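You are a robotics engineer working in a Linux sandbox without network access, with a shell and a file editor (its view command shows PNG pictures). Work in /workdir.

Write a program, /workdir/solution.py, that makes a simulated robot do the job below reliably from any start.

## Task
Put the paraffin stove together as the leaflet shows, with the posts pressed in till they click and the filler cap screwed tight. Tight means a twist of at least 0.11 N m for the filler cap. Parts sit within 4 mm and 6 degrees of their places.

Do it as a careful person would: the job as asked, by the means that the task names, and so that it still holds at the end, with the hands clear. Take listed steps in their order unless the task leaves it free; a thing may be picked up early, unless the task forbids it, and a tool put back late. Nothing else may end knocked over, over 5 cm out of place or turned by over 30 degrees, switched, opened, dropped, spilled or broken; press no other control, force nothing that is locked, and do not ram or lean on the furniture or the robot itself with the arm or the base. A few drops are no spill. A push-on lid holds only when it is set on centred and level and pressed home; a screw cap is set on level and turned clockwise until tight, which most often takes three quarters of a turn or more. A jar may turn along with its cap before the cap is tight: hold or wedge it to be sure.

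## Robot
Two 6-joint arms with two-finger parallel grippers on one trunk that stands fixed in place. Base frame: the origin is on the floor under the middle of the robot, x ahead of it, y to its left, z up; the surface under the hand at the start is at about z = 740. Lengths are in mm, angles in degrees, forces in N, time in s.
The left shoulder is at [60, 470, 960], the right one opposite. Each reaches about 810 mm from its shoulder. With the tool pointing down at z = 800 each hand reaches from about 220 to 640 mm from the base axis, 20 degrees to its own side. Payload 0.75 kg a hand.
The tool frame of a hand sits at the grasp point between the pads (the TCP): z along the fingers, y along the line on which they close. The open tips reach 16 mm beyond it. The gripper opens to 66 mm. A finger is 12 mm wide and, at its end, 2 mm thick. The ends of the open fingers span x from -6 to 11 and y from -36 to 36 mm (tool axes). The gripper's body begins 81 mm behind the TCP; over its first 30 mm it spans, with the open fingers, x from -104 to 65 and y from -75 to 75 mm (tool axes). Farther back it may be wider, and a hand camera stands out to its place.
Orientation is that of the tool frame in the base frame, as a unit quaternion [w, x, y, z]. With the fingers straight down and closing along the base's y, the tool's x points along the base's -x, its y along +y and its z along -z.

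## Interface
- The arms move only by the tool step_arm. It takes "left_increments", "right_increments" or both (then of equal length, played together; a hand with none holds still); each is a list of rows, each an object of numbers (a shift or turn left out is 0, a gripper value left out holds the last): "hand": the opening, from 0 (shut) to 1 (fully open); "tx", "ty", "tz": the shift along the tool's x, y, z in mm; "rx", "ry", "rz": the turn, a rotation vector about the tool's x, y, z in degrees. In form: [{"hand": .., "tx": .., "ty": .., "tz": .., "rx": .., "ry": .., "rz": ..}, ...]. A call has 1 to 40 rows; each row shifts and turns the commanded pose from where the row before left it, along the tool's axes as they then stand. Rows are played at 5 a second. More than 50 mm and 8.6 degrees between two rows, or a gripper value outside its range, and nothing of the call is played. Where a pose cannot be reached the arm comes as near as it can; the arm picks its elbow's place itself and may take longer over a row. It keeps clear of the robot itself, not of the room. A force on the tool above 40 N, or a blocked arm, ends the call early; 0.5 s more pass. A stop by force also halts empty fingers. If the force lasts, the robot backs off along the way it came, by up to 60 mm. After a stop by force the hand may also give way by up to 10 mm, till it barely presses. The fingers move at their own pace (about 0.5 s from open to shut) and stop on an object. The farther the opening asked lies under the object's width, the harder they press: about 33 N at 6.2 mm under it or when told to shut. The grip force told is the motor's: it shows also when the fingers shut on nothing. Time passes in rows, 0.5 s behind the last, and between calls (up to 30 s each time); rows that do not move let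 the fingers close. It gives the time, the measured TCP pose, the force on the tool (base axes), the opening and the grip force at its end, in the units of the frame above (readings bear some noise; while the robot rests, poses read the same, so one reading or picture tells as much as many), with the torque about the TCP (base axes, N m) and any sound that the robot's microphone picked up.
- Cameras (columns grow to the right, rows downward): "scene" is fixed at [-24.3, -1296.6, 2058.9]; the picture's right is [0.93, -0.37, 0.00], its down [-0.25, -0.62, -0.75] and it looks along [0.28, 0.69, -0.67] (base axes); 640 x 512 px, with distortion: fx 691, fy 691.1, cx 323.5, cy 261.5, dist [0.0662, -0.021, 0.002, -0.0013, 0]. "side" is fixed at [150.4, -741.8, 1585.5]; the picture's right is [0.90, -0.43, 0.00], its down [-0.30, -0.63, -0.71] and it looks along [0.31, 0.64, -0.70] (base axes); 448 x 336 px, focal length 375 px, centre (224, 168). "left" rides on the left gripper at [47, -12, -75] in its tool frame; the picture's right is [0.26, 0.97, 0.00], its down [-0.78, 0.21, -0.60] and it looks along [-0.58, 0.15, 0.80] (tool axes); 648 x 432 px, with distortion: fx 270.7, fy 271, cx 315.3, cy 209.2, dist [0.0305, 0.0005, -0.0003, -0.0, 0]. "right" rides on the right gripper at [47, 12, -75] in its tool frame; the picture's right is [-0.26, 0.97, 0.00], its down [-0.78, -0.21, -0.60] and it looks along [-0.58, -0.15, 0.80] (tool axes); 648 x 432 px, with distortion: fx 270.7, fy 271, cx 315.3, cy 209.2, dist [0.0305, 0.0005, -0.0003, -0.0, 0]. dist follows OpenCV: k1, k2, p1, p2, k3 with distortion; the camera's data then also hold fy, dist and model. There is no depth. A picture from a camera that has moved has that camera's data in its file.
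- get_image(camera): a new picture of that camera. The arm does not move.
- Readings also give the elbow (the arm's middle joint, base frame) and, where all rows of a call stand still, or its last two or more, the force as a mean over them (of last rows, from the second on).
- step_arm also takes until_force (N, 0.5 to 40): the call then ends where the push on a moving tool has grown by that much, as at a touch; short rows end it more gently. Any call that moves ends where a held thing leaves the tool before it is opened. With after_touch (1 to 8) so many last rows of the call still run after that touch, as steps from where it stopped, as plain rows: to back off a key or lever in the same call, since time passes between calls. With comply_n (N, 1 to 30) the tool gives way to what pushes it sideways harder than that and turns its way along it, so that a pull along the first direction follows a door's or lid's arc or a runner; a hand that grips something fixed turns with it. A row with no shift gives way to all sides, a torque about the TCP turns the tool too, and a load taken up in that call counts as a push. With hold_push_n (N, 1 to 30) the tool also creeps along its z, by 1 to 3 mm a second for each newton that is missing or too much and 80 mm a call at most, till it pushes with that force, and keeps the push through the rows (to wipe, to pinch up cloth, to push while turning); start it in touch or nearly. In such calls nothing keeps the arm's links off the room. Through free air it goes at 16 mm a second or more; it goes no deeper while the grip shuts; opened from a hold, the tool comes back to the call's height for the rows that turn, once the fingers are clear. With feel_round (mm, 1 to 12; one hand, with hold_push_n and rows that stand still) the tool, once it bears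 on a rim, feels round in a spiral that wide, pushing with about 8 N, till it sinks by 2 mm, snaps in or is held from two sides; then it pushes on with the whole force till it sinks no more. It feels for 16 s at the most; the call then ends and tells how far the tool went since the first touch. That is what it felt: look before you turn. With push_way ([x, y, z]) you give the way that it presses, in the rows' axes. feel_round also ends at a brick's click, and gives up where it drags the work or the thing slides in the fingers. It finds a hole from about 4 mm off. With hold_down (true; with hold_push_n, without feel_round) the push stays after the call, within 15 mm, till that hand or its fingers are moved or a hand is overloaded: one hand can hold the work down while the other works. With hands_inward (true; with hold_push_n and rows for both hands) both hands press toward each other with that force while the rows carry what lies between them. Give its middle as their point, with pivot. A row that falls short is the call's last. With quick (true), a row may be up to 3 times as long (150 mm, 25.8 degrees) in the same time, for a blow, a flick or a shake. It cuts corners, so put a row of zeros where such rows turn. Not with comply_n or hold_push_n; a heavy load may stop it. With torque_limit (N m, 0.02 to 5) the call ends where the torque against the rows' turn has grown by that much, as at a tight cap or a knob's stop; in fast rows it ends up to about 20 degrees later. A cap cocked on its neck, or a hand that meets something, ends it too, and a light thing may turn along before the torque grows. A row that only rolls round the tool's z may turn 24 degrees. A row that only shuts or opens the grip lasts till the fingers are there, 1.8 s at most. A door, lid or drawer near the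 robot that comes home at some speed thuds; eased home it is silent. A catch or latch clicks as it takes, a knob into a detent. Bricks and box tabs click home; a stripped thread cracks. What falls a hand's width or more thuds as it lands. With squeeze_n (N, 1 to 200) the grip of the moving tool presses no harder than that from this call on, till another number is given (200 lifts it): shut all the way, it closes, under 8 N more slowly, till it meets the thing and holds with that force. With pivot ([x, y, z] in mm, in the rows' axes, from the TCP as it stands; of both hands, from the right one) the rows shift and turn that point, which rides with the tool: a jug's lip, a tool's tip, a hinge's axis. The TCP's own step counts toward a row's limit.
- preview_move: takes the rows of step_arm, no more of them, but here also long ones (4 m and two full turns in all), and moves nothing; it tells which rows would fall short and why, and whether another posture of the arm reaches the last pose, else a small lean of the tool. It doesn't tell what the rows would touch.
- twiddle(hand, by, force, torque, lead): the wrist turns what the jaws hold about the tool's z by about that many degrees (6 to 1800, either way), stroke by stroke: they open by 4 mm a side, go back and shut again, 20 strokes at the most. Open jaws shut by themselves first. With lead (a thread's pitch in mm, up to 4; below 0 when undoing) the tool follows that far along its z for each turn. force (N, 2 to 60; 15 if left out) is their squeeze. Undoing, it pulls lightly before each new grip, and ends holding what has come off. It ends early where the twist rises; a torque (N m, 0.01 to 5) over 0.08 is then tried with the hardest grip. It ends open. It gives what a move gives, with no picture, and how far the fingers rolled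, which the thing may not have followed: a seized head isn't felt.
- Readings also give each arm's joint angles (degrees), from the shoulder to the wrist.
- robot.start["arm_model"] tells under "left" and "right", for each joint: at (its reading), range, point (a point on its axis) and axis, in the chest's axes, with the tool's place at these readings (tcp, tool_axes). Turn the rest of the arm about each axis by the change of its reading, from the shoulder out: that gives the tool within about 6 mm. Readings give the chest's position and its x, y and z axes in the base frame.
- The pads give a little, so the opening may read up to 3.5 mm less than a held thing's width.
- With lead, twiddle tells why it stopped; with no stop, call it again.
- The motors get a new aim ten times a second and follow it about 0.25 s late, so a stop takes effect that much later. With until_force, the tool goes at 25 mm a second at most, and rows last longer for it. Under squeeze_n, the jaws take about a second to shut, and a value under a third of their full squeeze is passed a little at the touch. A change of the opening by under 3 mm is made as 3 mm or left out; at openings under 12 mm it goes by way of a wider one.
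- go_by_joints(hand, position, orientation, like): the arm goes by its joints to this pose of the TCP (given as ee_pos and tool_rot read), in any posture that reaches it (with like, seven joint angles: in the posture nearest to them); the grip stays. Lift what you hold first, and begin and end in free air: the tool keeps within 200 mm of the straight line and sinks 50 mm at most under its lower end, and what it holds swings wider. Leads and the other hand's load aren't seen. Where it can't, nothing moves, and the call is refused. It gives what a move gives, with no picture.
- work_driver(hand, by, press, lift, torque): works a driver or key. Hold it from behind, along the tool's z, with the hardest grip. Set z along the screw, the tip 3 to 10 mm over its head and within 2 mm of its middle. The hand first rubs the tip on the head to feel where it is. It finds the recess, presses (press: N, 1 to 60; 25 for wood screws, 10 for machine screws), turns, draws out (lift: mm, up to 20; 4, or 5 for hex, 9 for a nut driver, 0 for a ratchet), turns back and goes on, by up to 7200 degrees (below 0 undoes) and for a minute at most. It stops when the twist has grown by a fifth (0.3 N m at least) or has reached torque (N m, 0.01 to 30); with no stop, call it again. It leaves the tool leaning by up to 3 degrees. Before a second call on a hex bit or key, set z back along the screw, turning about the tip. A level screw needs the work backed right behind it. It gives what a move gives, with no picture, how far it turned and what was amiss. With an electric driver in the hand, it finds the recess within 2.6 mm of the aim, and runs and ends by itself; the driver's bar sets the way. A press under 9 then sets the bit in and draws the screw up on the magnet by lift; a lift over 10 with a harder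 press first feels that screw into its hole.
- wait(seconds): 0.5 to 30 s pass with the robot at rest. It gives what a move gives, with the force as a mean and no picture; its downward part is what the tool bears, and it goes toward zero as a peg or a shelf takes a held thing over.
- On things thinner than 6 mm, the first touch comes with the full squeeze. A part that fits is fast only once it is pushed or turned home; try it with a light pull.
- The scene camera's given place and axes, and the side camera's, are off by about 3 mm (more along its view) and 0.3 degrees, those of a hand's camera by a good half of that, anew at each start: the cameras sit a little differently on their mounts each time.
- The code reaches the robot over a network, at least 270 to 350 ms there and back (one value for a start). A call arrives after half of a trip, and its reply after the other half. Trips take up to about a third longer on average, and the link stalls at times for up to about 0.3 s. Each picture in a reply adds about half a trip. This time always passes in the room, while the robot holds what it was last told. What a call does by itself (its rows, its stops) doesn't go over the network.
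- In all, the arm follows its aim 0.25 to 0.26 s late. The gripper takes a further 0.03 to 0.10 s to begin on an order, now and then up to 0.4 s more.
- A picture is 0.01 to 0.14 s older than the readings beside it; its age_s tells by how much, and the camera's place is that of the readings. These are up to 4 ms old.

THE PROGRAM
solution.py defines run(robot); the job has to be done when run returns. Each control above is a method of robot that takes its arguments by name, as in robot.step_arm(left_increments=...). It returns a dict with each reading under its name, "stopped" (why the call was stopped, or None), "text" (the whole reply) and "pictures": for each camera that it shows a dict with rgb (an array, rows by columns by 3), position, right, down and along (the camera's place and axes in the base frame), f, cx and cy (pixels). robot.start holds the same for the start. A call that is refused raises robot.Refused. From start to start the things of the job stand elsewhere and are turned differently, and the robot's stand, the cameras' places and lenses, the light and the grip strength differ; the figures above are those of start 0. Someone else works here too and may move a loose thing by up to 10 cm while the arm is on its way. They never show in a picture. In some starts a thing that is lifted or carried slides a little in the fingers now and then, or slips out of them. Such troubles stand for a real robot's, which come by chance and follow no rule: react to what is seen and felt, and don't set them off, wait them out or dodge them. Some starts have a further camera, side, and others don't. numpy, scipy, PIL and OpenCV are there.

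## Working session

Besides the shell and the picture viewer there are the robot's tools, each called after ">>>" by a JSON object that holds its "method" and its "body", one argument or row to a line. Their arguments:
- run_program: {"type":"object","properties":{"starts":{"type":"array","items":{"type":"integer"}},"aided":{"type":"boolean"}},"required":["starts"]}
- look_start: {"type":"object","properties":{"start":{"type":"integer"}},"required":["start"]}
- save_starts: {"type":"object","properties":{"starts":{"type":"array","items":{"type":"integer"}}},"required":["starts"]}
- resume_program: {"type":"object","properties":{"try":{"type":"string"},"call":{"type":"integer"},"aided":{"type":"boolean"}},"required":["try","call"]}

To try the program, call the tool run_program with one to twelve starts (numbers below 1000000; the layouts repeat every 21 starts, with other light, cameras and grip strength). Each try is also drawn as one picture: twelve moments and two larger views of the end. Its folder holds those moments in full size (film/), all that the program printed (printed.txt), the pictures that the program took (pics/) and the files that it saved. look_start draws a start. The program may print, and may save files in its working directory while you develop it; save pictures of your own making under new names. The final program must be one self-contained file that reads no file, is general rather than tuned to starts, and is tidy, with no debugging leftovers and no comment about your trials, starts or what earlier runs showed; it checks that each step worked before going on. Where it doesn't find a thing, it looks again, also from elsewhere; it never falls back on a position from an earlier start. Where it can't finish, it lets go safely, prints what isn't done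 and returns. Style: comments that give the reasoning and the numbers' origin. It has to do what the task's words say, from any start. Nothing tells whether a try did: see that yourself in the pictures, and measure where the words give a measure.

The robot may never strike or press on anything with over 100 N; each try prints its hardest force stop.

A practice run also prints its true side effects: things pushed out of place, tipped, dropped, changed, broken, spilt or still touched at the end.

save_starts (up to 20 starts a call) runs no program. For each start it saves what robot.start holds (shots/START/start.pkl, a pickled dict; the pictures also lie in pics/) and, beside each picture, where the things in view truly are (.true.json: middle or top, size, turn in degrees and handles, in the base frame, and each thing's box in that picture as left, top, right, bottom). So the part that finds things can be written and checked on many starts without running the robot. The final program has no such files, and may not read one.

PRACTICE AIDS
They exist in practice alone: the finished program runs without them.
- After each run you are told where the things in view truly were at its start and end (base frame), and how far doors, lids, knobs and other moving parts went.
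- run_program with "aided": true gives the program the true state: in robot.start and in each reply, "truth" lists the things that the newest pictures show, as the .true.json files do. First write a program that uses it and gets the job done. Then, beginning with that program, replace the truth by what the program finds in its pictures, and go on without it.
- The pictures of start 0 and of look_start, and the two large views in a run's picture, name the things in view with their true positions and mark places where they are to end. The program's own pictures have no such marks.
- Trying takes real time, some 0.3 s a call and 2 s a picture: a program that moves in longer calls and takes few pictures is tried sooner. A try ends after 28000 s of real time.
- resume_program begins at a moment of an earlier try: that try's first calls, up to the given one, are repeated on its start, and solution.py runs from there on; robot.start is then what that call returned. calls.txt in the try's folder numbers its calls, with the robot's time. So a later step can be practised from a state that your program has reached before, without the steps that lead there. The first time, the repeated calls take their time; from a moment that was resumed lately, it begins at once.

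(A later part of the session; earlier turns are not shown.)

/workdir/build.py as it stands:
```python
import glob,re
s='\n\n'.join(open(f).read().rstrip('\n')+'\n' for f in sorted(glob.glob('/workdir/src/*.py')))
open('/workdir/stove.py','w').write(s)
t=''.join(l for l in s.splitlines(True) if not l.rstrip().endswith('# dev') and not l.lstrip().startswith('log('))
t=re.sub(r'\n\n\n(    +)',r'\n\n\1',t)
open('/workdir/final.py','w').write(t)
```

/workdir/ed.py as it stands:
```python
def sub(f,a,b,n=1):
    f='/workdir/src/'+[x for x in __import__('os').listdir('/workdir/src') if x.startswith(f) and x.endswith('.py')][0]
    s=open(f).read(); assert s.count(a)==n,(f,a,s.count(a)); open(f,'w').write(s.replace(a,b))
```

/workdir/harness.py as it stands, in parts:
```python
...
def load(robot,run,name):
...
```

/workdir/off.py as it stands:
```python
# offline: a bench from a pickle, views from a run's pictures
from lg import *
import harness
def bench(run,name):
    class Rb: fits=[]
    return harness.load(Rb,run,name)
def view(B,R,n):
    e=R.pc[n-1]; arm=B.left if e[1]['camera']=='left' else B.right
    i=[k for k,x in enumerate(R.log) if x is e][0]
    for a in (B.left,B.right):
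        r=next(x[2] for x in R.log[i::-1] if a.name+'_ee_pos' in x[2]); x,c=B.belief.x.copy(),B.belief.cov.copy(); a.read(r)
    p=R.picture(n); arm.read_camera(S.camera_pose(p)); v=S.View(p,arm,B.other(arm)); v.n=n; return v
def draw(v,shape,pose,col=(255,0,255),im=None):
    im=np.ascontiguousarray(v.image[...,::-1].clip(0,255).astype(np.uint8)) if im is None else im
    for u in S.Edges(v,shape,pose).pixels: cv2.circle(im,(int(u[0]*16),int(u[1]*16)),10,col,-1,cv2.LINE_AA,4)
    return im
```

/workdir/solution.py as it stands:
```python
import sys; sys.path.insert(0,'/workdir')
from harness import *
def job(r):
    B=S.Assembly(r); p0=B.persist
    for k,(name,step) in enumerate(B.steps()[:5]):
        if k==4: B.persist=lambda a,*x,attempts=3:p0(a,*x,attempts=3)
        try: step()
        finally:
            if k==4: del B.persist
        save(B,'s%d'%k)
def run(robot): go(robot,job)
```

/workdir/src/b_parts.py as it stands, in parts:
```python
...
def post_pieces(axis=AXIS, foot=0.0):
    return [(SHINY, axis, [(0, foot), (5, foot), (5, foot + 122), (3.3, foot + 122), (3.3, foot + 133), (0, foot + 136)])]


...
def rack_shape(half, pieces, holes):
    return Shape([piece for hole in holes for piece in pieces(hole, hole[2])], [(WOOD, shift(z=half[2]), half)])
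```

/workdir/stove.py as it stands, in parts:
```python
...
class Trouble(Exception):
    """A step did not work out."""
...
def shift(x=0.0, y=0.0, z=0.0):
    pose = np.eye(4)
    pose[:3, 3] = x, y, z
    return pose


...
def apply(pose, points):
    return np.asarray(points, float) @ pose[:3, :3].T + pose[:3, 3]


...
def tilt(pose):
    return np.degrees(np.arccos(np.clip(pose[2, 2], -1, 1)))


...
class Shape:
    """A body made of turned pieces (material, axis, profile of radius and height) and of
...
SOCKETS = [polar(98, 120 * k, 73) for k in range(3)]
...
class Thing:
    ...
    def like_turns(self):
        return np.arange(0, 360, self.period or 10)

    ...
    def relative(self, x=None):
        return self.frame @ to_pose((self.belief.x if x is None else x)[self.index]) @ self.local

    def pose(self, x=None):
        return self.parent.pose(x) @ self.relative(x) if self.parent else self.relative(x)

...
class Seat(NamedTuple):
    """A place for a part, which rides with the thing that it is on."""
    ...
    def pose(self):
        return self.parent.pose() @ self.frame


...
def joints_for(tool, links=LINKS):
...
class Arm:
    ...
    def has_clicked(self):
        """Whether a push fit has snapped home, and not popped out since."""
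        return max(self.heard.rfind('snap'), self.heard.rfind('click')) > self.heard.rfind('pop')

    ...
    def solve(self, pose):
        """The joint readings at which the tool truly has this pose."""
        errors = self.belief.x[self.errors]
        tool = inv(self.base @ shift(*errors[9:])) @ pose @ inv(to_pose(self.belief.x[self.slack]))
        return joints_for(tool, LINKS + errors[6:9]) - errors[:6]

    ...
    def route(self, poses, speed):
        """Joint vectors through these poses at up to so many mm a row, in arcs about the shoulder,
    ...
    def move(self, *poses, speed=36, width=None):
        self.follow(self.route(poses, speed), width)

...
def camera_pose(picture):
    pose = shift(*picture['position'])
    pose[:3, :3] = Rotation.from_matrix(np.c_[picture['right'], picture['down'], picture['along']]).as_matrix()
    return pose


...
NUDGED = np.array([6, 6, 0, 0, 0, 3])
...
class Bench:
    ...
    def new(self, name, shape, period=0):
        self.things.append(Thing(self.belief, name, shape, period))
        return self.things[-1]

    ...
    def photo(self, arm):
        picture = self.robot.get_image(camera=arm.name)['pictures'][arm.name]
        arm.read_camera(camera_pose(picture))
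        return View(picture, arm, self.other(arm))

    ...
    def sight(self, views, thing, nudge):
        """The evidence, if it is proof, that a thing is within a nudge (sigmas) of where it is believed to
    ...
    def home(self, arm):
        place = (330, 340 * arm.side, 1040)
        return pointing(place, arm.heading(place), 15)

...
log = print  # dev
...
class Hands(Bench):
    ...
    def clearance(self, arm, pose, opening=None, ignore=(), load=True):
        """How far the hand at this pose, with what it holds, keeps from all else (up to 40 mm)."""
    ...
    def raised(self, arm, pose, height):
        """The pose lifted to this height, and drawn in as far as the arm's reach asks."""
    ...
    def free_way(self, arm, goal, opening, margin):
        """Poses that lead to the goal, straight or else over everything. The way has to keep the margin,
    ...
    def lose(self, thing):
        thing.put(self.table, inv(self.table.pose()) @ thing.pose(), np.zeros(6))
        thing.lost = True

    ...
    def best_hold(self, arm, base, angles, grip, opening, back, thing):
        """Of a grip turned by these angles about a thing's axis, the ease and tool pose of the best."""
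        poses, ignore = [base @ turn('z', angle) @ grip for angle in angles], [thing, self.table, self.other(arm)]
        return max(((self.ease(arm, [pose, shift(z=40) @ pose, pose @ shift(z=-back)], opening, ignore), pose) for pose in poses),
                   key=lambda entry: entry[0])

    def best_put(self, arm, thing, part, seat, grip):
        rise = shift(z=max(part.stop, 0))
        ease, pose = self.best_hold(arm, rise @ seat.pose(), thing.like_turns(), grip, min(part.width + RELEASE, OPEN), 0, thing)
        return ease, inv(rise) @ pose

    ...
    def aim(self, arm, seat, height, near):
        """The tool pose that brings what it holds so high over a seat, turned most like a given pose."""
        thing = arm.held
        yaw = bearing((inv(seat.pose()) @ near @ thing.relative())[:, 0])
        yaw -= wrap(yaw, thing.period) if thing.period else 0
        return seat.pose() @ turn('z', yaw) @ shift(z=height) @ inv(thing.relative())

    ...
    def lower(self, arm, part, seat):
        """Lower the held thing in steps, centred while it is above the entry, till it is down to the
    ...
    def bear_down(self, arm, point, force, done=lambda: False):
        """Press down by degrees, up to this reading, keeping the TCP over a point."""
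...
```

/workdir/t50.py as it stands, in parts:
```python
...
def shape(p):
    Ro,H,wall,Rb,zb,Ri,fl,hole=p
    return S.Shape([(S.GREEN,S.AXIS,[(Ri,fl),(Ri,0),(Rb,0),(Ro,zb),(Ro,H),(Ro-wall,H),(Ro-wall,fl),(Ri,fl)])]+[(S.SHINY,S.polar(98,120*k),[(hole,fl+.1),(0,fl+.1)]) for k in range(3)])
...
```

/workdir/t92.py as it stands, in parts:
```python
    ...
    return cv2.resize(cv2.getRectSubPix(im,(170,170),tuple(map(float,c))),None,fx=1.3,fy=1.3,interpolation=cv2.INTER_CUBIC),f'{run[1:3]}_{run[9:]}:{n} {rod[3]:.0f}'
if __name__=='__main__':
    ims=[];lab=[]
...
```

>>> {"method": "run_program", "body": {
  "starts": [59,63],
  "aided": true
}}

```text
start 59: the program ran to its end; ended at 1004 s after 483 calls; force stops 0; side effects: none; picture: runs/062_start59/film.png
truly, at the start (base frame, mm): stove tank middle [458.0, 45.0, 790.0], turned -90.0 degrees; wick middle [576.0, 305.0, 803.0], turned -87.0 degrees; wick middle [578.0, 271.0, 803.0], turned -87.0 degrees; wick middle [579.0, 237.0, 803.0], turned -87.0 degrees; wick middle [581.0, 203.0, 803.0], turned -87.0 degrees; wick middle [612.0, 306.0, 803.0], turned -87.0 degrees; wick middle [614.0, 272.0, 803.0], turned -87.0 degrees; wick middle [615.0, 239.0, 803.0], turned -87.0 degrees; wick middle [617.0, 205.0, 803.0], turned -87.0 degrees; narrow sleeve middle [397.0, -179.0, 780.0], turned -116.0 degrees; wide sleeve middle [642.0, -336.0, 780.0], turned -85.0 degrees; heat jacket middle [548.0, -177.0, 780.0], turned -82.0 degrees; flame spreader middle [304.0, -167.0, 752.0], turned -78.0 degrees; drip plate middle [407.0, 360.0, 748.0], turned -86.0 degrees; pot support middle [364.0, -375.0, 756.0], turned -88.0 degrees; post middle [657.0, 429.0, 814.0], turned -72.0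 degrees
truly, at the end (base frame, mm): stove tank middle [459.0, 44.0, 790.0], turned -90.0 degrees; wick middle [494.0, 59.0, 803.0], turned -70.0 degrees; wick middle [473.0, 79.0, 803.0], turned -88.0 degrees; wick middle [444.0, 79.0, 803.0], turned -99.0 degrees; wick middle [423.0, 30.0, 803.0], turned -109.0 degrees; wick middle [423.0, 58.0, 803.0], turned -81.0 degrees; wick middle [444.0, 9.0, 803.0], turned -91.0 degrees; wick middle [473.0, 10.0, 803.0], turned -100.0 degrees; wick middle [494.0, 30.0, 803.0], turned -110.0 degrees; narrow sleeve middle [459.0, 45.0, 872.0], turned -146.0 degrees; wide sleeve middle [459.0, 46.0, 872.0], turned -82.0 degrees; heat jacket middle [458.0, 46.0, 872.0], turned -107.0 degrees; flame spreader middle [459.0, 46.0, 916.0], turned 61.0 degrees; drip plate middle [407.0, 360.0, 748.0], turned -86.0 degrees; pot support middle [364.0, -375.0, 756.0], turned -88.0 degrees; post middle [557.0, 45.0, 864.0], turned -109.0 degrees

start 63: the program ran to its end; ended at 1128 s after 549 calls; force stops 0; side effects: none; picture: runs/062_start63/film.png
truly, at the start (base frame, mm): stove tank middle [494.0, 38.0, 790.0], turned -94.0 degrees; wick middle [569.0, 321.0, 803.0], turned -96.0 degrees; wick middle [565.0, 287.0, 803.0], turned -96.0 degrees; wick middle [562.0, 253.0, 803.0], turned -96.0 degrees; wick middle [559.0, 219.0, 803.0], turned -96.0 degrees; wick middle [604.0, 317.0, 803.0], turned -96.0 degrees; wick middle [601.0, 283.0, 803.0], turned -96.0 degrees; wick middle [598.0, 249.0, 803.0], turned -96.0 degrees; wick middle [594.0, 216.0, 803.0], turned -96.0 degrees; narrow sleeve middle [385.0, -161.0, 780.0], turned -94.0 degrees; wide sleeve middle [548.0, -320.0, 780.0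], turned -76.0 degrees; heat jacket middle [544.0, -176.0, 780.0], turned -90.0 degrees; flame spreader middle [292.0, -81.0, 752.0], turned -85.0 degrees; drip plate middle [366.0, 308.0, 748.0], turned -89.0 degrees; pot support middle [359.0, -334.0, 756.0], turned -92.0 degrees; post middle [622.0, 465.0, 814.0], turned -95.0 degrees
truly, at the end (base frame, mm): stove tank middle [496.0, 37.0, 790.0], turned -94.0 degrees; wick middle [532.0, 49.0, 803.0], turned -80.0 degrees; wick middle [512.0, 71.0, 803.0], turned -77.0 degrees; wick middle [484.0, 73.0, 803.0], turned -56.0 degrees; wick middle [462.0, 54.0, 803.0], turned -113.0 degrees; wick middle [460.0, 25.0, 803.0], turned -85.0 degrees; wick middle [479.0, 3.0, 803.0], turned -80.0 degrees; wick middle [508.0, 0.0, 803.0], turned -78.0 degrees; wick middle [530.0, 20.0, 803.0], turned -118.0 degrees; narrow sleeve middle [496.0, 38.0, 872.0], turned 21.0 degrees; wide sleeve middle [496.0, 37.0, 872.0], turned -104.0 degrees; heat jacket middle [497.0, 38.0, 872.0], turned -40.0 degrees; flame spreader middle [497.0, 38.0, 916.0], turned 162.0 degrees; drip plate middle [366.0, 308.0, 748.0], turned -89.0 degrees; pot support middle [359.0, -334.0, 756.0], turned -92.0 degrees; post middle [441.0, -44.0, 864.0], turned -136.0 degrees
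```

```bash
cd /workdir && cp final_061.py solution.py; for s in 59 63; do echo "### $s"; sed -n '/saved s3/,$p' runs/062_start$s/dev.txt | grep -v "^miss\|evidence" | cut -c1-260; done
```

```text
### 59
== saved s3 at call 410 t=856.8
plan post left 5.0 56.0 [ 10.  56.  67. -70.  53. 106.] [-27.  63.  42. -59.  60.  87.]
grasp [ 0.46 -1.38  1.85] opening 8.2 [0.53, 0.53]
held post [-0.48 -0.08 -2.08 -0.61 -0.22  1.  ] [0.77, 0.75, 0.76, 0.76] [454.25  39.98  -0.99]
  [432] !! step_arm None ['heard: snap']
  lower 0.5,-0.5,12.0 0.6,-0.5,9.1 0.3,-0.2,4.8 0.3,-0.0,3.3 -0.5,-0.0,0.0 -0.1,0.0,-2.4 0.1,-0.3,-4.9 -0.1,0.0,-14.7 0.2,-0.8,-14.8/2 0.5,-2.1,-15.0/2 1.2,-2.7,-15.1/4 1.8,-2.6,-16.1/8 z 1.9 tilt 0.9 [ 0.8 -0.2  8.8]
pressed [ 0.8 -0.2  8.8] [ 1.76 -2.57  1.89] ['snap']
plan post left 12.3 26.0 [ -1.  57.  49. -21.  56.  49.] [-45.  27.  92.   3.  37.  -8.]
grasp [-0.03  0.14 -0.39] opening 8.5 [0.57, 0.57]
held post [-0.04  0.3  -2.21  0.17 -0.17 -0.18] [0.52, 0.56, 0.57, 0.53] [454.63  39.63  -0.91]
  lower -1.0,0.7,11.2 -1.0,0.7,8.3 -0.2,-0.1,5.8 -0.3,0.5,2.5 1.5,0.5,0.4 -0.4,-0.4,-1.0 0.3,-0.0,-3.3 0.5,0.4,-6.8 0.2,-0.3,-14.3/4 1.6,-1.1,-14.5/5 z 3.5 tilt 0.5 [-0.4  0.9  5.3]
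   press [ 0.55 -0.15  3.48] 153.5 [-0.4  0.9  5.3] []
   press [ 0.82 -0.54  3.18] 153.3 [ 0.3 -0.1  9.4] []
  [457] !! step_arm None ['heard: snap']
pressed [ 0.2  0.2 13. ] [ 1.27 -1.36  2.41] ['snap']
plan post left 12.3 38.0 [-9. 51. 66. -5. 26.  6.] [-63.  50.  56.  34.  50. -62.]
grasp [ 0.45 -1.8   0.25] opening 8.5 [0.64, 0.64]
held post [-0.12  0.03 -3.06  0.19 -0.02 -0.05] [0.56, 0.67, 0.67, 0.56] [454.68  39.72  -0.83]
  lower 1.6,0.4,11.1 -0.2,-0.5,8.5 1.0,-0.3,6.1 0.6,-0.1,5.6 -0.1,-0.0,3.7 -0.3,-0.6,1.2 -0.3,0.1,-3.0 0.4,0.4,-4.6 1.3,0.6,-14.2 1.6,-1.3,-14.4/8 z 3.6 tilt 0.4 [ 0.  -1.   8.3]
   press [ 0.79 -0.55  3.54] 141.9 [ 0.  -1.   8.3] []
   press [ 0.62 -1.04  3.32] 141.4 [ 0.9 -2.7 12.6] []
  [481] !! step_arm None ['heard: snap']
pressed [ 1.3 -2.1  9.7] [ 1.05 -1.23  2.26] ['snap']
== saved s4 at call 483 t=1003.8
real 957s cpu 94s calls 484
### 63
== saved s3 at call 477 t=979.3
plan post left 0.4 38.0 [-2. 40. 85. -8. 19.  2.] [-38.  62.  34.   0.  48. -10.]
grasp [1.19 1.36 0.42] opening 8.6 [0.61, 0.61]
making room for left
held post [-1.46  0.04  0.02  0.05 -0.   -0.07] [0.63, 0.55, 0.55, 0.62] [503.16  35.9   -4.58]
  [501] !! step_arm None ['heard: snap']
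  lower -2.2,0.4,2.8 -1.4,1.0,2.7 0.0,-0.1,3.1 1.2,-1.2,3.9 -0.5,0.4,0.1 0.2,0.7,0.3 0.0,-0.2,-1.8 -0.6,0.0,-8.7 1.2,-2.0,-10.3 0.9,-1.3,-14.4/2 2.3,-1.8,-15.5/11 z 2.5 tilt 0.8 [ 0.2 -0.5 11.7]
pressed [ 0.2 -0.5 11.7] [ 2.32 -1.82  2.47] ['snap']
plan post left 16.5 26.0 [-5. 44. 73. -3. 39. -6.] [-40.  32.  82.   0.  42. -12.]
grasp [ 0.8   0.13 -1.25] opening 8.6 [0.54, 0.54]
held post [-0.02 -0.02 -0.62  0.05 -0.07 -0.01] [0.54, 0.59, 0.59, 0.55] [503.5   35.64  -4.38]
  [523] !! step_arm None ['heard: snap']
  lower -0.7,0.5,11.3 -0.6,0.4,8.5 -0.6,0.2,4.9 0.4,-1.5,-0.1 -0.4,0.1,-2.7 0.1,0.3,-4.7 0.5,0.9,-14.5 1.3,0.1,-15.1/3 2.1,-1.4,-15.4/4 3.0,-2.0,-16.5/8 z 1.5 tilt 0.8 [-0.2  2.1  9.7]
pressed [-0.2  2.1  9.7] [ 2.99 -1.95  1.54] ['snap']
plan post left 12.9 38.0 [ -0.  40.  85.   9.  20. -21.] [-56.  50.  56.  17.  42. -38.]
grasp [-0.7  -0.03  0.7 ] opening 8.6 [0.63, 0.63]
held post [-0.34 -0.06 -1.56  0.08 -0.17 -0.02] [0.6, 0.73, 0.73, 0.61] [503.66  35.73  -4.39]
  lower 1.7,-1.0,11.0 -0.3,0.6,6.1 -0.5,0.3,5.0 -0.4,-0.5,1.9 0.2,0.3,-0.7 0.5,0.1,-2.6 0.3,0.4,-6.3 2.2,-1.2,-14.2/3 2.3,-1.4,-14.1/4 2.5,-2.4,-14.0/7 z 4.0 tilt 0.8 [ 0.3 -0.7  8.3]
   press [ 0.8  -1.67  3.96] 141.2 [ 0.3 -0.7  8.3] []
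  [547] !! step_arm None ['heard: snap']
pressed [ 0.   1.7 11.4] [ 0.91 -1.92  2.91] ['snap']
== saved s4 at call 549 t=1127.5
real 1080s cpu 130s calls 550
```

```bash
cd /workdir && cat > t93.py <<'E'
from off import *
import sys,time
S.log=lambda *a:None
def test(run,verbose=False):
    B=bench(run,'s3'); L,R=B.left,B.right; part=S.POST_PART
    R.q=R.solve(B.home(R))
    rack=B.posts; holes=sorted(S.POST_HOLES,key=lambda h:S.norm(S.apply(rack.pose(),h)-L.base[:3,3]))
    rod=B.new('post',S.Shape(S.post_pieces())); h=holes.pop(0); rack.shape=S.rack_shape(rack.shape.boxes[0][2],S.post_pieces,holes)
    seat=S.Seat(B.tank,S.shift(*S.SOCKETS[0][:2],S.POST_FOOT))
    for grip in part.grips:
        L.held=None; rod.put(rack,S.shift(*h),np.zeros(6))
        second,put=B.best_put(L,rod,part,seat,grip); first,take=B.best_hold(L,rod.pose(),rod.like_turns(),grip,part.opening,S.BACK,rod)
        if min(first,second)<-12: continue
        L.q=L.solve(take); L.opening=8.3
        rod.put(L,np.eye(4),np.zeros(6),S.inv(L.pose())@rod.pose()); L.held=rod; L.part=part
        L.q=L.solve(S.shift(z=50)@take)
        goal=B.aim(L,seat,part.hover,put); t=time.time()
        w=[B.free_way(L,goal,8.3,m) for m in (20,6)]
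        print(run,180-S.tilt(take).round(),round(first,1),round(second,1),L.q.round(),L.solve(goal).round(),'room',round(B.clearance(L,L.pose(),8.3),1),round(B.clearance(L,goal,8.3),1),[x and (len(x),round(x[0][2,3])) for x in w],'%.1fs'%(time.time()-t))
        if verbose and not w[0]:
            for hgt in np.arange(max(L.pose()[2,3],goal[2,3]),1200,30):
                way=[B.raised(L,L.pose(),hgt),B.raised(L,goal,hgt),goal]; Q=np.array(L.route(way,25)); c=[B.clearance(L,L.pose(q=q),8.3) for q in Q]
                print('   ',round(hgt),'q4',Q[:,4].max().round(),'q5',abs(Q[:,5]).max().round(),'q2',Q[:,2].min().round(),np.round(c).astype(int))
if __name__=='__main__': test(sys.argv[1],True)
E
python3 t93.py 062_start59
```

```text
062_start59 26.0 8.6 2.5 [  2.  52.  49. -20.  62.  50.] [-40.  61.  25.  -0.  69.  -1.] room 16.9 21.5 [None, (3, 1013)] 1.6s
    953 q4 69.0 q5 50.0 q2 25.0 [19 22 22 22 19  3  5  9 23 40 40 40 40 40 40 40 40 40 40 34 21 21 21 21 21]
    983 q4 73.0 q5 50.0 q2 25.0 [19 22 22 22 22 22 22  5  5 10 25 40 40 40 40 40 40 40 40 40 40 40 31 23 19 19 21 22 21]
    1013 q4 79.0 q5 50.0 q2 24.0 [18 22 22 22 22 22 22 22 21 15 15 17 35 40 40 40 40 40 40 40 40 40 40 29 14 15 18 18 19 21 22 21]
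    1043 q4 84.0 q5 50.0 q2 25.0 [18 22 23 23 23 24 24 25 25 28 40 40 40 40 40 40 40 40 40 40 40 40 40 40 33 14  8  6 10 14 17 16 19 21 22 21]
    1073 q4 88.0 q5 50.0 q2 25.0 [18 22 23 23 24 24 25 26 27 29 37 40 40 40 40 40 40 40 40 40 40 40 40 40 40 40 40 40 33 18  5  9 12 15 18 17 20 21 22 21]
    1103 q4 91.0 q5 50.0 q2 25.0 [18 21 23 24 24 26 27 29 31 34 38 40 40 40 40 40 40 40 40 40 40 40 40 40 40 40 40 40 40 40 40 40 24  9  5  8 12 15 18 17 20 21 22 21]
    1133 q4 95.0 q5 50.0 q2 25.0 [18 21 23 24 25 26 28 30 33 36 40 40 40 40 40 40 40 40 40 40 40 40 40 40 40 40 40 40 40 40 40 40 40 40 40 31 17  3  5  9 12 15 17 17 20 21 22 21]
    1163 q4 100.0 q5 50.0 q2 23.0 [18 21 23 24 25 27 29 31 34 38 40 40 40 40 40 40 40 40 40 40 40 40 40 40 40 40 40 40 40 40 40 40 40 40 40 40 40 40 39 25 11  2  5  9 12 16 16 18 20 21 22 21]
    1193 q4 102.0 q5 50.0 q2 25.0 [18 20 23 24 26 27 30 33 36 40 40 40 40 40 40 40 40 40 40 40 40 40 40 40 40 40 40 40 40 40 40 40 40 40 40 40 40 40 40 40 40 40 40 28 15  2  2  5  9 13 16 15 18 20 21 22 21]
062_start59 32.0 8.4 2.4 [  3.  49.  56. -28.  56.  57.] [-44.  57.  34.  14.  61. -29.] room 16.9 21.4 [None, (3, 1012)] 1.6s
    952 q4 61.0 q5 57.0 q2 34.0 [19 22 22 22 19  3  5  9 23 40 40 40 40 40 40 40 40 40 40 34 22 21 21 21 21]
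    982 q4 66.0 q5 57.0 q2 29.0 [19 22 22 22 22 22 22  4  4  9 23 40 40 40 40 40 40 40 40 40 40 40 38 27 22 22 22 22 21]
    1012 q4 71.0 q5 57.0 q2 28.0 [18 22 22 22 22 22 22 22 21 15 15 15 34 40 40 40 40 40 40 40 40 40 40 36 22 20 22 20 21 22 22 21]
    1042 q4 77.0 q5 57.0 q2 25.0 [18 22 22 22 22 22 22 22 22 27 40 40 40 40 40 40 40 40 40 40 40 40 40 40 40 28 13 14 17 19 21 19 20 22 22 21]
    1072 q4 84.0 q5 57.0 q2 25.0 [18 22 22 22 22 22 22 22 22 24 37 40 40 40 40 40 40 40 40 40 40 40 40 40 40 40 40 40 36 20  8 11 14 17 20 18 20 21 22 21]
    1102 q4 86.0 q5 57.0 q2 25.0 [18 21 23 23 23 24 24 25 26 27 30 40 40 40 40 40 40 40 40 40 40 40 40 40 40 40 40 40 40 40 40 40 28 12  9 12 15 18 20 18 20 21 22 21]
    1132 q4 89.0 q5 57.0 q2 25.0 [18 21 23 23 24 25 26 27 29 31 33 37 40 40 40 40 40 40 40 40 40 40 40 40 40 40 40 40 40 40 40 40 40 40 40 34 20  5  8 11 14 17 18 18 20 21 22 21]
    1162 q4 93.0 q5 57.0 q2 25.0 [18 20 23 24 24 25 27 29 31 33 36 39 40 40 40 40 40 40 40 40 40 40 40 40 40 40 40 40 40 40 40 40 40 40 40 40 40 40 40 26 12  3  6 10 13 16 17 18 20 21 22 21]
    1192 q4 97.0 q5 57.0 q2 25.0 [18 20 23 24 25 26 28 31 33 37 40 40 40 40 40 40 40 40 40 40 40 40 40 40 40 40 40 40 40 40 40 40 40 40 40 40 40 40 40 40 40 40 33 20  7  3  7 10 13 16 15 18 20 21 22 21]
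062_start59 38.0 7.9 2.0 [  6.  51.  55. -38.  59.  73.] [-43.  51.  48.  11.  45. -19.] room 16.8 21.3 [(3, 1042), (3, 1012)] 0.3s
062_start59 44.0 7.8 2.5 [  8.  51.  59. -47.  57.  81.] [-30.  64.  26. -40.  71.  67.] room 16.7 21.2 [None, (3, 1012)] 1.3s
    952 q4 71.0 q5 81.0 q2 26.0 [19 22 22 22 19  3  5  9 23 40 40 40 40 40 40 40 40 40 40 35 21 21 21 21 21]
    982 q4 73.0 q5 81.0 q2 26.0 [18 22 22 22 22 22 22  5  5 10 25 40 40 40 40 40 40 40 40 40 40 40 30 23 19 19 21 22 21]
    1012 q4 75.0 q5 81.0 q2 26.0 [18 22 22 22 22 22 22 22 21 15 15 17 35 40 40 40 40 40 40 40 40 40 40 28 13 15 18 18 19 21 22 21]
    1042 q4 78.0 q5 81.0 q2 26.0 [18 22 22 22 22 22 22 22 22 27 40 40 40 40 40 40 40 40 40 40 40 40 40 40 39 20 10  9 13 16 19 18 20 21 22 21]
    1072 q4 82.0 q5 81.0 q2 25.0 [18 21 22 22 22 22 22 22 22 24 36 40 40 40 40 40 40 40 40 40 40 40 40 40 40 40 40 40 36 19  8 11 14 17 20 18 20 21 22 21]
    1102 q4 83.0 q5 81.0 q2 25.0 [18 21 22 22 22 22 22 22 22 24 32 40 40 40 40 40 40 40 40 40 40 40 40 40 40 40 40 40 40 40 40 30 14  6  9 13 16 19 18 20 21 22 21]
    1132 q4 86.0 q5 81.0 q2 26.0 [18 21 23 23 23 23 24 25 25 26 29 40 40 40 40 40 40 40 40 40 40 40 40 40 40 40 40 40 40 40 40 40 40 40 35 20  6  5  9 12 16 18 18 20 21 22 21]
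    1162 q4 89.0 q5 81.0 q2 26.0 [18 20 23 23 24 24 25 26 27 29 30 34 40 40 40 40 40 40 40 40 40 40 40 40 40 40 40 40 40 40 40 40 40 40 40 40 40 40 39 25 11  3  6 10 13 16 16 18 20 21 22 21]
    1192 q4 93.0 q5 81.0 q2 24.0 [18 20 23 23 24 25 26 27 29 31 33 36 40 40 40 40 40 40 40 40 40 40 40 40 40 40 40 40 40 40 40 40 40 40 40 40 40 40 40 40 40 40 32 18  5  3  7 10 13 17 16 18 20 21 22 21]
062_start59 50.0 7.6 2.9 [  9.  50.  62. -56.  55.  90.] [-28.  61.  34. -48.  66.  74.] room 16.7 21.2 [None, (3, 1011)] 1.5s
    951 q4 66.0 q5 89.0 q2 34.0 [19 22 22 22 19  3  5  9 23 40 40 40 40 40 40 40 40 40 40 35 21 21 21 21 21]
    981 q4 70.0 q5 89.0 q2 30.0 [18 22 22 22 22 22 22  5  4  9 23 40 40 40 40 40 40 40 40 40 40 40 38 27 23 23 23 23 21]
    1011 q4 72.0 q5 89.0 q2 30.0 [18 22 22 22 22 22 22 22 21 15 15 15 33 40 40 40 40 40 40 40 40 40 40 35 22 20 22 20 21 22 22 21]
    1041 q4 74.0 q5 90.0 q2 29.0 [18 22 22 22 22 22 22 22 22 27 40 40 40 40 40 40 40 40 40 40 40 40 40 40 40 27 12 14 17 19 21 19 21 22 22 21]
    1071 q4 77.0 q5 90.0 q2 27.0 [18 22 22 22 22 22 22 22 22 24 40 40 40 40 40 40 40 40 40 40 40 40 40 40 40 40 40 40 25 11 14 16 19 21 19 21 22 22 21]
    1101 q4 81.0 q5 90.0 q2 24.0 [18 21 22 22 22 22 22 22 22 24 31 40 40 40 40 40 40 40 40 40 40 40 40 40 40 40 40 40 40 40 40 33 17 11 14 17 19 21 19 21 22 22 21]
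    1131 q4 83.0 q5 90.0 q2 24.0 [18 21 22 22 22 22 22 22 22 22 24 40 40 40 40 40 40 40 40 40 40 40 40 40 40 40 40 40 40 40 40 40 40 40 39 23  8 10 13 15 18 19 19 20 22 22 21]
    1161 q4 86.0 q5 90.0 q2 25.0 [18 20 23 23 23 23 24 24 25 25 27 33 40 40 40 40 40 40 40 40 40 40 40 40 40 40 40 40 40 40 40 40 40 40 40 40 40 40 31 16  6  9 12 15 18 17 19 20 22 22 21]
    1191 q4 89.0 q5 90.0 q2 23.0 [18 20 23 23 23 24 25 25 26 28 29 32 40 40 40 40 40 40 40 40 40 40 40 40 40 40 40 40 40 40 40 40 40 40 40 40 40 40 40 40 40 38 23 10  5  9 12 15 18 16 19 20 22 22 21]
062_start59 56.0 7.1 3.0 [ 10.  51.  65. -65.  55.  98.] [-27.  60.  39. -56.  63.  81.] room 16.6 21.1 [(3, 1041), (3, 1011)] 0.4s
```

```bash
cd /workdir && cat > t94.py <<'E'
from off import *
import sys,time
S.log=lambda *a:None
def test(run,verbose=False,k=0):
    B=bench(run,'s3'); L,R=B.left,B.right; part=S.POST_PART
    R.q=R.solve(B.home(R))
    rack=B.posts; holes=sorted(S.POST_HOLES,key=lambda h:S.norm(S.apply(rack.pose(),h)-L.base[:3,3]))
    rod=B.new('post',S.Shape(S.post_pieces())); h=holes.pop(0); rack.shape=S.rack_shape(rack.shape.boxes[0][2],S.post_pieces,holes)
    seat=S.Seat(B.tank,S.shift(*S.SOCKETS[0][:2],S.POST_FOOT)); opts=[]
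    for grip in part.grips:
        L.held=None; rod.put(rack,S.shift(*h),np.zeros(6))
        first,take=B.best_hold(L,rod.pose(),rod.like_turns(),grip,part.opening,S.BACK,rod)
        for a in rod.like_turns():
            second,put=B.best_hold(L,seat.pose(),[a],grip,20,0,rod); opts.append((min(first,second)+.2*(first+second),grip,take,put))
    opts.sort(key=lambda o:-o[0])
    for merit,grip,take,put in opts[:14]:
        L.held=None; rod.put(rack,S.shift(*h),np.zeros(6))
        L.q=L.solve(take); L.opening=8.3
        rod.put(L,np.eye(4),np.zeros(6),S.inv(L.pose())@rod.pose()); L.held=rod; L.part=part
        L.q=L.solve(S.shift(z=50)@take)
        goal=B.aim(L,seat,part.hover,put); t=time.time()
        w=[B.free_way(L,goal,8.3,m) for m in (20,6)]
        print(run,180-S.tilt(take).round(),round(merit,1),L.q.round(),L.solve(goal).round(),'room',round(B.clearance(L,goal,8.3),1),[x and (len(x),round(x[0][2,3])) for x in w],'%.1fs'%(time.time()-t))
        if verbose and not w[1]:
            for hgt in np.arange(max(L.pose()[2,3],goal[2,3]),1100,30):
                way=[B.raised(L,L.pose(),hgt),B.raised(L,goal,hgt),goal]; Q=np.array(L.route(way,25)); c=[B.clearance(L,L.pose(q=q),8.3) for q in Q]
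                print('   ',round(hgt),'q4',Q[:,4].max().round(),'q5',abs(Q[:,5]).max().round(),'q2',Q[:,2].min().round(),np.round(c).astype(int))
if __name__=='__main__': test(sys.argv[1],True)
E
python3 t94.py 062_start59; python3 - <<'E'
import glob,json,cv2,numpy as np
d='/workdir/runs/061_start59'
f=sorted(glob.glob(d+'/pics/*.png'),key=lambda p:int(p.split('/')[-1].split('_')[0]))
print(f[-2:]); j=json.load(open(f[-1][:-4]+'.json')); print({k:j[k] for k in ('position','along','right')})
f=sorted(glob.glob('/workdir/runs/062_start59/pics/*.png'),key=lambda p:int(p.split('/')[-1].split('_')[0]))
for x in f[-9:-7]: j=json.load(open(x[:-4]+'.json')); print(x,{k:j[k] for k in ('position','along','right')})
E
```

```text
062_start59 56.0 5.0 [ 10.  51.  65. -65.  55.  98.] [-27.  60.  39. -56.  63.  81.] room 21.1 [(3, 1041), (3, 1011)] 0.4s
062_start59 50.0 4.9 [  9.  50.  62. -56.  55.  90.] [-28.  61.  34. -48.  66.  74.] room 21.2 [None, (3, 1011)] 1.5s
062_start59 26.0 4.7 [  2.  52.  49. -20.  62.  50.] [-40.  61.  25.  -0.  69.  -1.] room 21.5 [None, (3, 1013)] 1.7s
062_start59 44.0 4.6 [  8.  51.  59. -47.  57.  81.] [-30.  64.  26. -40.  71.  67.] room 21.2 [None, (3, 1012)] 1.6s
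062_start59 32.0 4.5 [  3.  49.  56. -28.  56.  57.] [-44.  57.  34.  14.  61. -29.] room 21.4 [None, (3, 1012)] 1.4s
062_start59 32.0 4.0 [  3.  49.  56. -28.  56.  57.] [-40.  54.  39.   0.  56.  -1.] room 21.4 [(3, 1042), (3, 1012)] 0.4s
062_start59 26.0 4.0 [  2.  52.  49. -20.  62.  50.] [-39.  62.  23.  -5.  70.  11.] room 21.5 [None, (3, 1013)] 1.5s
062_start59 38.0 4.0 [  6.  51.  55. -38.  59.  73.] [-43.  51.  48.  11.  45. -19.] room 21.3 [(3, 1042), (3, 1012)] 0.4s
062_start59 26.0 3.9 [  2.  52.  49. -20.  62.  50.] [-42.  62.  23.   5.  70. -14.] room 21.5 [None, (3, 1013)] 1.6s
062_start59 32.0 3.6 [  3.  49.  56. -28.  56.  57.] [-42.  55.  38.   8.  57. -16.] room 21.4 [None, (3, 1012)] 1.7s
062_start59 44.0 3.5 [  8.  51.  59. -47.  57.  81.] [-40.  47.  57.   0.  33.  -2.] room 21.3 [(3, 1042), (3, 1012)] 0.4s
062_start59 32.0 3.2 [  3.  49.  56. -28.  56.  57.] [-39.  55.  38.  -8.  57.  13.] room 21.4 [None, (3, 1012)] 1.7s
062_start59 32.0 3.2 [  3.  49.  56. -28.  56.  57.] [-46.  60.  28.  20.  67. -41.] room 21.4 [None, (3, 1012)] 1.6s
062_start59 38.0 3.0 [  6.  51.  55. -38.  59.  73.] [-40.  50.  49.   0.  44.  -2.] room 21.3 [(3, 1042), (3, 1012)] 0.4s
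['/workdir/runs/061_start59/pics/456_right.png', '/workdir/runs/061_start59/pics/460_left.png']
{'position': [573.5, 485.3, 959.1], 'along': [0.7504, -0.4608, -0.4738], 'right': [0.4568, 0.8797, -0.132]}
/workdir/runs/062_start59/pics/462_left.png {'position': [565.5, 526.5, 893.0], 'along': [0.7316, -0.6814, 0.0239], 'right': [0.6649, 0.7053, -0.246]}
/workdir/runs/062_start59/pics/467_right.png {'position': [427.2, -119.3, 983.4], 'along': [0.6157, 0.7272, -0.3034], 'right': [-0.7385, 0.6668, 0.0995]}
```

```bash
cd /workdir && python3 - <<'E'
from ed import sub
sub('g',"    def free_way(self, arm, goal, opening, margin):","    def free_way(self, arm, goal, opening, margin, detours=0):")
sub('g',"""        return next((way for way in ways if all(map(is_clear, arm.route(way, 25)))), None)
""","""        # Near the end of its reach a hand cannot rise over what is in its way, and has to go round it.
        ways += [[self.raised(arm, shift(*self.random.uniform(-50, 50, 2)) @ end, end[2, 3] + self.random.uniform(0, 150))
                  for end in (start, goal)] + [goal] for _ in range(detours)]
        return next((way for way in ways if all(map(is_clear, arm.route(way, 25)))), None)
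""")
sub('g',"""        way = way or self.free_way(arm, goal, opening, 6)
""","""        way = way or self.free_way(arm, goal, opening, 6) or self.free_way(arm, goal, opening, 10, detours=100)
""")
sub('g',"""        is_in = self.lower(arm, part, seat) < max(part.stop, 0) + (9 if part.push else 4)
""","""        is_in = self.lower(arm, part, seat) < (part.entry - 4 if part.push else max(part.stop, 0) + 4)
""")
sub('g',"""        if not is_in:
            arm.move(self.aim(arm, seat, part.hover, put), speed=12)
            raise Trouble(f'the {arm.held.name} did not go in')
""","""        if not is_in and self.withdraw(arm, part, seat, put):
            raise Trouble(f'the {arm.held.name} did not go in')

    def withdraw(self, arm, part, seat, put):
        \"\"\"Lift a part that did not go in, and tell whether it came free. A push fit that has caught after
        all takes the tank up with it; then both are set down again, and it is pressed once more.\"\"\"
        low = arm.pose()
        arm.move(self.aim(arm, seat, part.hover, put), speed=12)
        if not part.push or (not arm.has_clicked() and self.sight([self.photo(eye) for eye in arm.pair], self.tank, NUDGED)):
            return True
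        log('stuck', arm.force, arm.heard.split())
        arm.move(low, speed=12)
        self.bear_down(arm, low[:3, 3], part.push, arm.has_clicked)
        arm.held.clicked = True
        self.lose(self.tank)
        return False
""")
E
python3 build.py; cat > t95.py <<'E'
from off import *
import sys,time
S.log=lambda *a:None
run='062_start59'
for dx in (0,4,8,12,16):
    B=bench(run,'s3'); L,R=B.left,B.right; part=S.POST_PART
    R.q=R.solve(B.home(R)); B.tank.frame=S.shift(dx*.77,-dx*.64)@B.tank.frame
    rack=B.posts; holes=sorted(S.POST_HOLES,key=lambda h:S.norm(S.apply(rack.pose(),h)-L.base[:3,3]))
    rod=B.new('post',S.Shape(S.post_pieces())); h=holes.pop(0); rack.shape=S.rack_shape(rack.shape.boxes[0][2],S.post_pieces,holes)
    seat=S.Seat(B.tank,S.shift(*S.SOCKETS[0][:2],S.POST_FOOT))
    for grip in part.grips[:2]:
        L.held=None; rod.put(rack,S.shift(*h),np.zeros(6))
        second,put=B.best_put(L,rod,part,seat,grip); first,take=B.best_hold(L,rod.pose(),rod.like_turns(),grip,part.opening,S.BACK,rod)
        if second<-12: continue
        L.q=L.solve(take); L.opening=8.3
        rod.put(L,np.eye(4),np.zeros(6),S.inv(L.pose())@rod.pose()); L.held=rod; L.part=part
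        L.q=L.solve(S.shift(z=50)@take)
        goal=B.aim(L,seat,part.hover,put); t=time.time()
        w=[B.free_way(L,goal,8.3,6)]+[B.free_way(L,goal,8.3,10,100) for _ in range(3)]
        print(dx,180-S.tilt(take).round(),round(second,1),L.solve(goal).round(),[x and [p[:3,3].round() for p in x[:-1]] for x in w],'%.1fs'%(time.time()-t))
E
python3 t95.py
```

```text
0 26.0 2.5 [-40.  61.  25.  -0.  69.  -1.] [[array([ 658.,  422., 1013.]), array([ 536.,   53., 1013.])], [array([ 658.,  422., 1013.]), array([ 536.,   53., 1013.])], [array([ 658.,  422., 1013.]), array([ 536.,   53., 1013.])], [array([ 658.,  422., 1013.]), array([ 536.,   53., 1013.])]] 1.8s
0 32.0 2.4 [-44.  57.  34.  14.  61. -29.] [[array([ 658.,  423., 1012.]), array([ 543.,   46., 1012.])], [array([ 658.,  423., 1012.]), array([ 543.,   46., 1012.])], [array([ 658.,  423., 1012.]), array([ 543.,   46., 1012.])], [array([ 658.,  423., 1012.]), array([ 543.,   46., 1012.])]] 1.8s
4 32.0 2.1 [-44.  58.  32.  14.  62. -29.] [[array([ 658.,  423., 1012.]), array([ 546.,   43., 1012.])], [array([ 658.,  423., 1012.]), array([ 546.,   43., 1012.])], [array([ 658.,  423., 1012.]), array([ 546.,   43., 1012.])], [array([ 658.,  423., 1012.]), array([ 546.,   43., 1012.])]] 1.9s
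8 32.0 1.9 [-44.  60.  29.  14.  63. -29.] [[array([ 658.,  423., 1012.]), array([ 541.,   47., 1012.])], [array([ 658.,  423., 1012.]), array([ 541.,   47., 1012.])], [array([ 658.,  423., 1012.]), array([ 541.,   47., 1012.])], [array([ 658.,  423., 1012.]), array([ 541.,   47., 1012.])]] 1.7s
12 32.0 1.6 [-44.  61.  26.  14.  64. -28.] [[array([ 658.,  423., 1012.]), array([ 544.,   45., 1012.])], [array([ 658.,  423., 1012.]), array([ 544.,   45., 1012.])], [array([ 658.,  423., 1012.]), array([ 544.,   45., 1012.])], [array([ 658.,  423., 1012.]), array([ 544.,   45., 1012.])]] 1.8s
16 32.0 1.3 [-44.  63.  23.  14.  66. -28.] [[array([ 658.,  423., 1012.]), array([ 547.,   42., 1012.])], [array([ 658.,  423., 1012.]), array([ 547.,   42., 1012.])], [array([ 658.,  423., 1012.]), array([ 547.,   42., 1012.])], [array([ 658.,  423., 1012.]), array([ 547.,   42., 1012.])]] 1.7s
```

```bash
cd /workdir && cat > t96.py <<'E'
from off import *
import sys,time,json
S.log=lambda *a:None
run='062_start59'
B=bench(run,'s3'); L,R=B.left,B.right; part=S.POST_PART
j=json.load(open('runs/061_start59/pics/460_left.json')); print(j.keys())
L.q=S.joints_for(S.inv(L.base)@S.camera_pose(j)@S.inv(L.mount))
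take=L.pose()@S.shift(z=S.BACK); print('take',take[:3,3],180-S.tilt(take),L.solve(take).round())
R.q=R.solve(B.home(R))
rack=B.posts; holes=sorted(S.POST_HOLES,key=lambda h:S.norm(S.apply(rack.pose(),h)-L.base[:3,3])); print([S.apply(rack.pose(),h) for h in holes])
rod=B.new('post',S.Shape(S.post_pieces())); h=holes.pop(0); rack.shape=S.rack_shape(rack.shape.boxes[0][2],S.post_pieces,holes)
seat=S.Seat(B.tank,S.shift(*S.SOCKETS[0][:2],S.POST_FOOT))
rod.put(rack,S.shift(*h),np.zeros(6)); L.q=L.solve(take); L.opening=8.3
rod.put(L,np.eye(4),np.zeros(6),S.inv(L.pose())@rod.pose()); L.held=rod; L.part=part
print(B.best_put(L,rod,part,seat,S.inv(rod.relative()))[0])
put=B.best_put(L,rod,part,seat,S.inv(rod.relative()))[1]
for dz in (50,46,42,54):
  L.q=L.solve(S.shift(z=dz)@take)
  goal=B.aim(L,seat,part.hover,put)
  w=[B.free_way(L,goal,8.3,6)]+[B.free_way(L,goal,8.3,10,100) for _ in range(2)]
  print(dz,L.solve(goal).round(),B.clearance(L,L.pose(),8.3),[x and [p[:3,3].round() for p in x[:-1]] for x in w])
  for hgt in np.arange(max(L.pose()[2,3],goal[2,3]),1100,30):
    way=[B.raised(L,L.pose(),hgt),B.raised(L,goal,hgt),goal]; Q=np.array(L.route(way,25)); c=[B.clearance(L,L.pose(q=q),8.3) for q in Q]
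    print('   ',round(hgt),'q4',Q[:,4].max().round(),'q5',abs(Q[:,5]).max().round(),'q2',Q[:,2].min().round(),np.round(c).astype(int))
E
python3 t96.py
```

```text
dict_keys(['position', 'right', 'down', 'along', 'f', 'cx', 'cy', 'fy', 'dist', 'model', 'age_s'])
take [656.81 421.62 864.24] 25.9445346730499 [  2.  55.  54. -22.  55.  53.]
[array([659.34, 420.81, 744.01]), array([668.7 , 390.21, 743.99]), array([678.06, 359.61, 743.97])]
3.19455250430459
50 [-41.  61.  25.   0.  69.  -2.] 16.899096153538494 [[array([ 657.,  422., 1013.]), array([ 535.,   52., 1013.])], [array([ 657.,  422., 1013.]), array([ 535.,   52., 1013.])], [array([ 657.,  422., 1013.]), array([ 535.,   52., 1013.])]]
    953 q4 69.0 q5 50.0 q2 25.0 [19 22 22 22 19  3  5  9 23 40 40 40 40 40 40 40 40 40 40 34 21 21 21 21 21]
    983 q4 73.0 q5 50.0 q2 25.0 [19 22 22 22 22 22 22  5  5 10 25 40 40 40 40 40 40 40 40 40 40 40 31 23 19 19 21 22 21]
    1013 q4 79.0 q5 50.0 q2 24.0 [18 22 22 22 22 22 22 22 21 15 15 17 35 40 40 40 40 40 40 40 40 40 40 29 14 15 18 18 19 21 22 21]
    1043 q4 86.0 q5 50.0 q2 23.0 [18 22 22 22 22 22 22 22 22 28 40 40 40 40 40 40 40 40 40 40 40 40 40 40 34 14  8  6 10 14 17 17 19 21 22 21]
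    1073 q4 88.0 q5 50.0 q2 24.0 [18 22 23 23 24 24 25 26 27 29 37 40 40 40 40 40 40 40 40 40 40 40 40 40 40 40 40 40 33 18  5  9 12 15 18 17 20 21 22 21]
46 [-41.  61.  25.   0.  69.  -2.] 12.899098146624851 [[array([ 657.,  422., 1013.]), array([ 535.,   52., 1013.])], [array([ 657.,  422., 1013.]), array([ 535.,   52., 1013.])], [array([ 657.,  422., 1013.]), array([ 535.,   52., 1013.])]]
    953 q4 69.0 q5 50.0 q2 25.0 [15 20 22 22 22  6  2  9 21 40 40 40 40 40 40 40 40 40 40 35 22 21 21 21 21]
    983 q4 73.0 q5 50.0 q2 25.0 [15 19 22 22 22 22 22  7  2 10 22 40 40 40 40 40 40 40 40 40 40 40 31 23 19 19 21 22 21]
    1013 q4 79.0 q5 50.0 q2 23.0 [14 19 22 22 22 22 22 22 22 15 15 15 26 40 40 40 40 40 40 40 40 40 40 40 26 13 16 19 18 20 21 22 21]
    1043 q4 86.0 q5 50.0 q2 23.0 [14 18 22 22 22 22 22 22 22 25 40 40 40 40 40 40 40 40 40 40 40 40 40 40 35 15  8  6 10 14 17 16 19 21 22 21]
    1073 q4 88.0 q5 50.0 q2 25.0 [14 18 23 23 24 24 25 26 27 29 34 40 40 40 40 40 40 40 40 40 40 40 40 40 40 40 40 40 33 18  5  8 12 15 18 17 20 21 22 21]
42 [-41.  61.  25.   0.  69.  -2.] 8.899100139711322 [[array([ 657.,  422., 1013.]), array([ 535.,   52., 1013.])], [array([ 657.,  422., 1013.]), array([ 535.,   52., 1013.])], [array([ 657.,  422., 1013.]), array([ 535.,   52., 1013.])]]
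    953 q4 69.0 q5 50.0 q2 25.0 [11 16 22 22 22 13  0 11 12 31 40 40 40 40 40 40 40 40 40 40 32 21 21 21 21 21]
    983 q4 73.0 q5 50.0 q2 25.0 [11 15 22 22 22 22 22 10  0 11 20 40 40 40 40 40 40 40 40 40 40 40 32 24 19 19 21 22 21]
    1013 q4 79.0 q5 50.0 q2 23.0 [10 15 21 22 22 22 22 22 22 15 15 15 24 40 40 40 40 40 40 40 40 40 40 40 26 13 16 19 17 20 21 22 21]
    1043 q4 86.0 q5 50.0 q2 23.0 [10 14 20 22 22 22 22 22 22 24 36 40 40 40 40 40 40 40 40 40 40 40 40 40 40 29 13  5  7 11 14 18 17 19 21 22 21]
    1073 q4 87.0 q5 50.0 q2 25.0 [10 14 20 23 24 24 25 26 27 28 32 40 40 40 40 40 40 40 40 40 40 40 40 40 40 40 40 40 34 19  5  8 12 15 18 17 20 21 22 21]
54 [-41.  61.  25.   0.  69.  -2.] 20.89909416045225 [[array([ 657.,  422., 1013.]), array([ 535.,   52., 1013.])], [array([ 657.,  422., 1013.]), array([ 535.,   52., 1013.])], [array([ 657.,  422., 1013.]), array([ 535.,   52., 1013.])]]
    953 q4 69.0 q5 49.0 q2 25.0 [22 22 22 22 15  1  7  9 26 40 40 40 40 40 40 40 40 40 40 34 21 21 21 21 21]
    983 q4 73.0 q5 49.0 q2 25.0 [22 22 22 22 22 22 15  1 13 15 36 40 40 40 40 40 40 40 40 40 40 34 25 20 19 21 22 21]
    1013 q4 79.0 q5 49.0 q2 23.0 [22 22 22 22 22 22 22 22 18 15 16 19 38 40 40 40 40 40 40 40 40 40 40 28 13 15 18 18 20 21 22 21]
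    1043 q4 86.0 q5 49.0 q2 23.0 [22 22 22 22 22 22 22 22 23 31 40 40 40 40 40 40 40 40 40 40 40 40 40 40 33 13  7  6 10 14 17 17 19 21 22 21]
    1073 q4 88.0 q5 49.0 q2 24.0 [22 23 23 23 24 24 25 26 27 31 40 40 40 40 40 40 40 40 40 40 40 40 40 40 40 40 40 40 33 17  5  9 12 15 19 17 20 21 22 21]
```

```bash
cd /workdir && sed -i 's/for dx in (0,4,8,12,16):/for dx in (-4,-2,1,2,2.5,3,3.5):/; s/part.grips\[:2\]/part.grips[:1]/' t95.py && python3 t95.py | sed 's/array//g'; grep -n "def take" -A32 final_061.py | tail -8
```

```text
-4 26.0 3.5 [-43.  62.  23.  10.  72. -26.] [[([ 658.,  422., 1013.]), ([ 525.,   61., 1013.])], [([626., 454., 950.]), ([550.,  66., 997.])], [([ 655.,  458., 1033.]), ([ 536.,   78., 1020.])], [([ 612.,  393., 1025.]), ([540.,  42., 964.])]] 6.9s
-2 26.0 2.6 [-40.  60.  26.  -0.  68.  -1.] [[([ 658.,  422., 1013.]), ([ 534.,   54., 1013.])], [([ 658.,  422., 1013.]), ([ 534.,   54., 1013.])], [([ 658.,  422., 1013.]), ([ 534.,   54., 1013.])], [([ 658.,  422., 1013.]), ([ 534.,   54., 1013.])]] 1.6s
1 26.0 2.4 [-40.  61.  24.  -0.  70.  -1.] [[([ 658.,  422., 1013.]), ([ 537.,   52., 1013.])], [([ 658.,  422., 1013.]), ([ 537.,   52., 1013.])], [([ 658.,  422., 1013.]), ([ 537.,   52., 1013.])], [([ 658.,  422., 1013.]), ([ 537.,   52., 1013.])]] 1.8s
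2 26.0 2.3 [-40.  62.  23.  -0.  70.  -1.] [[([ 658.,  422., 1013.]), ([ 530.,   58., 1013.])], [([626., 454., 950.]), ([555.,  63., 997.])], [([ 655.,  458., 1033.]), ([ 541.,   75., 1020.])], [([ 612.,  393., 1025.]), ([544.,  38., 964.])]] 7.0s
2.5 26.0 2.3 [-40.  62.  23.  -0.  70.  -1.] [[([ 658.,  422., 1013.]), ([ 530.,   58., 1013.])], [([626., 454., 950.]), ([548.,  69., 997.])], [([ 655.,  458., 1033.]), ([ 541.,   74., 1020.])], [([ 612.,  393., 1025.]), ([545.,  38., 964.])]] 6.6s
3 26.0 2.2 [-40.  62.  22.  -0.  71.  -1.] [[([ 658.,  422., 1013.]), ([ 531.,   57., 1013.])], [([626., 454., 950.]), ([548.,  69., 997.])], [([ 655.,  458., 1033.]), ([ 541.,   74., 1020.])], [([ 612.,  393., 1025.]), ([545.,  38., 964.])]] 7.0s
1586-        arm.move(shift(z=50) @ arm.pose(), speed=14)
1587-        if part.tips:
1588-            # How it hangs has to be known before it is carried over anything.
1589-            self.sight([self.photo(arm)], thing, SLID)
1590-
1591-    def aim(self, arm, seat, height, near):
1592-        """The tool pose that brings what it holds so high over a seat, turned most like a given pose."""
1593-        thing = arm.held
```

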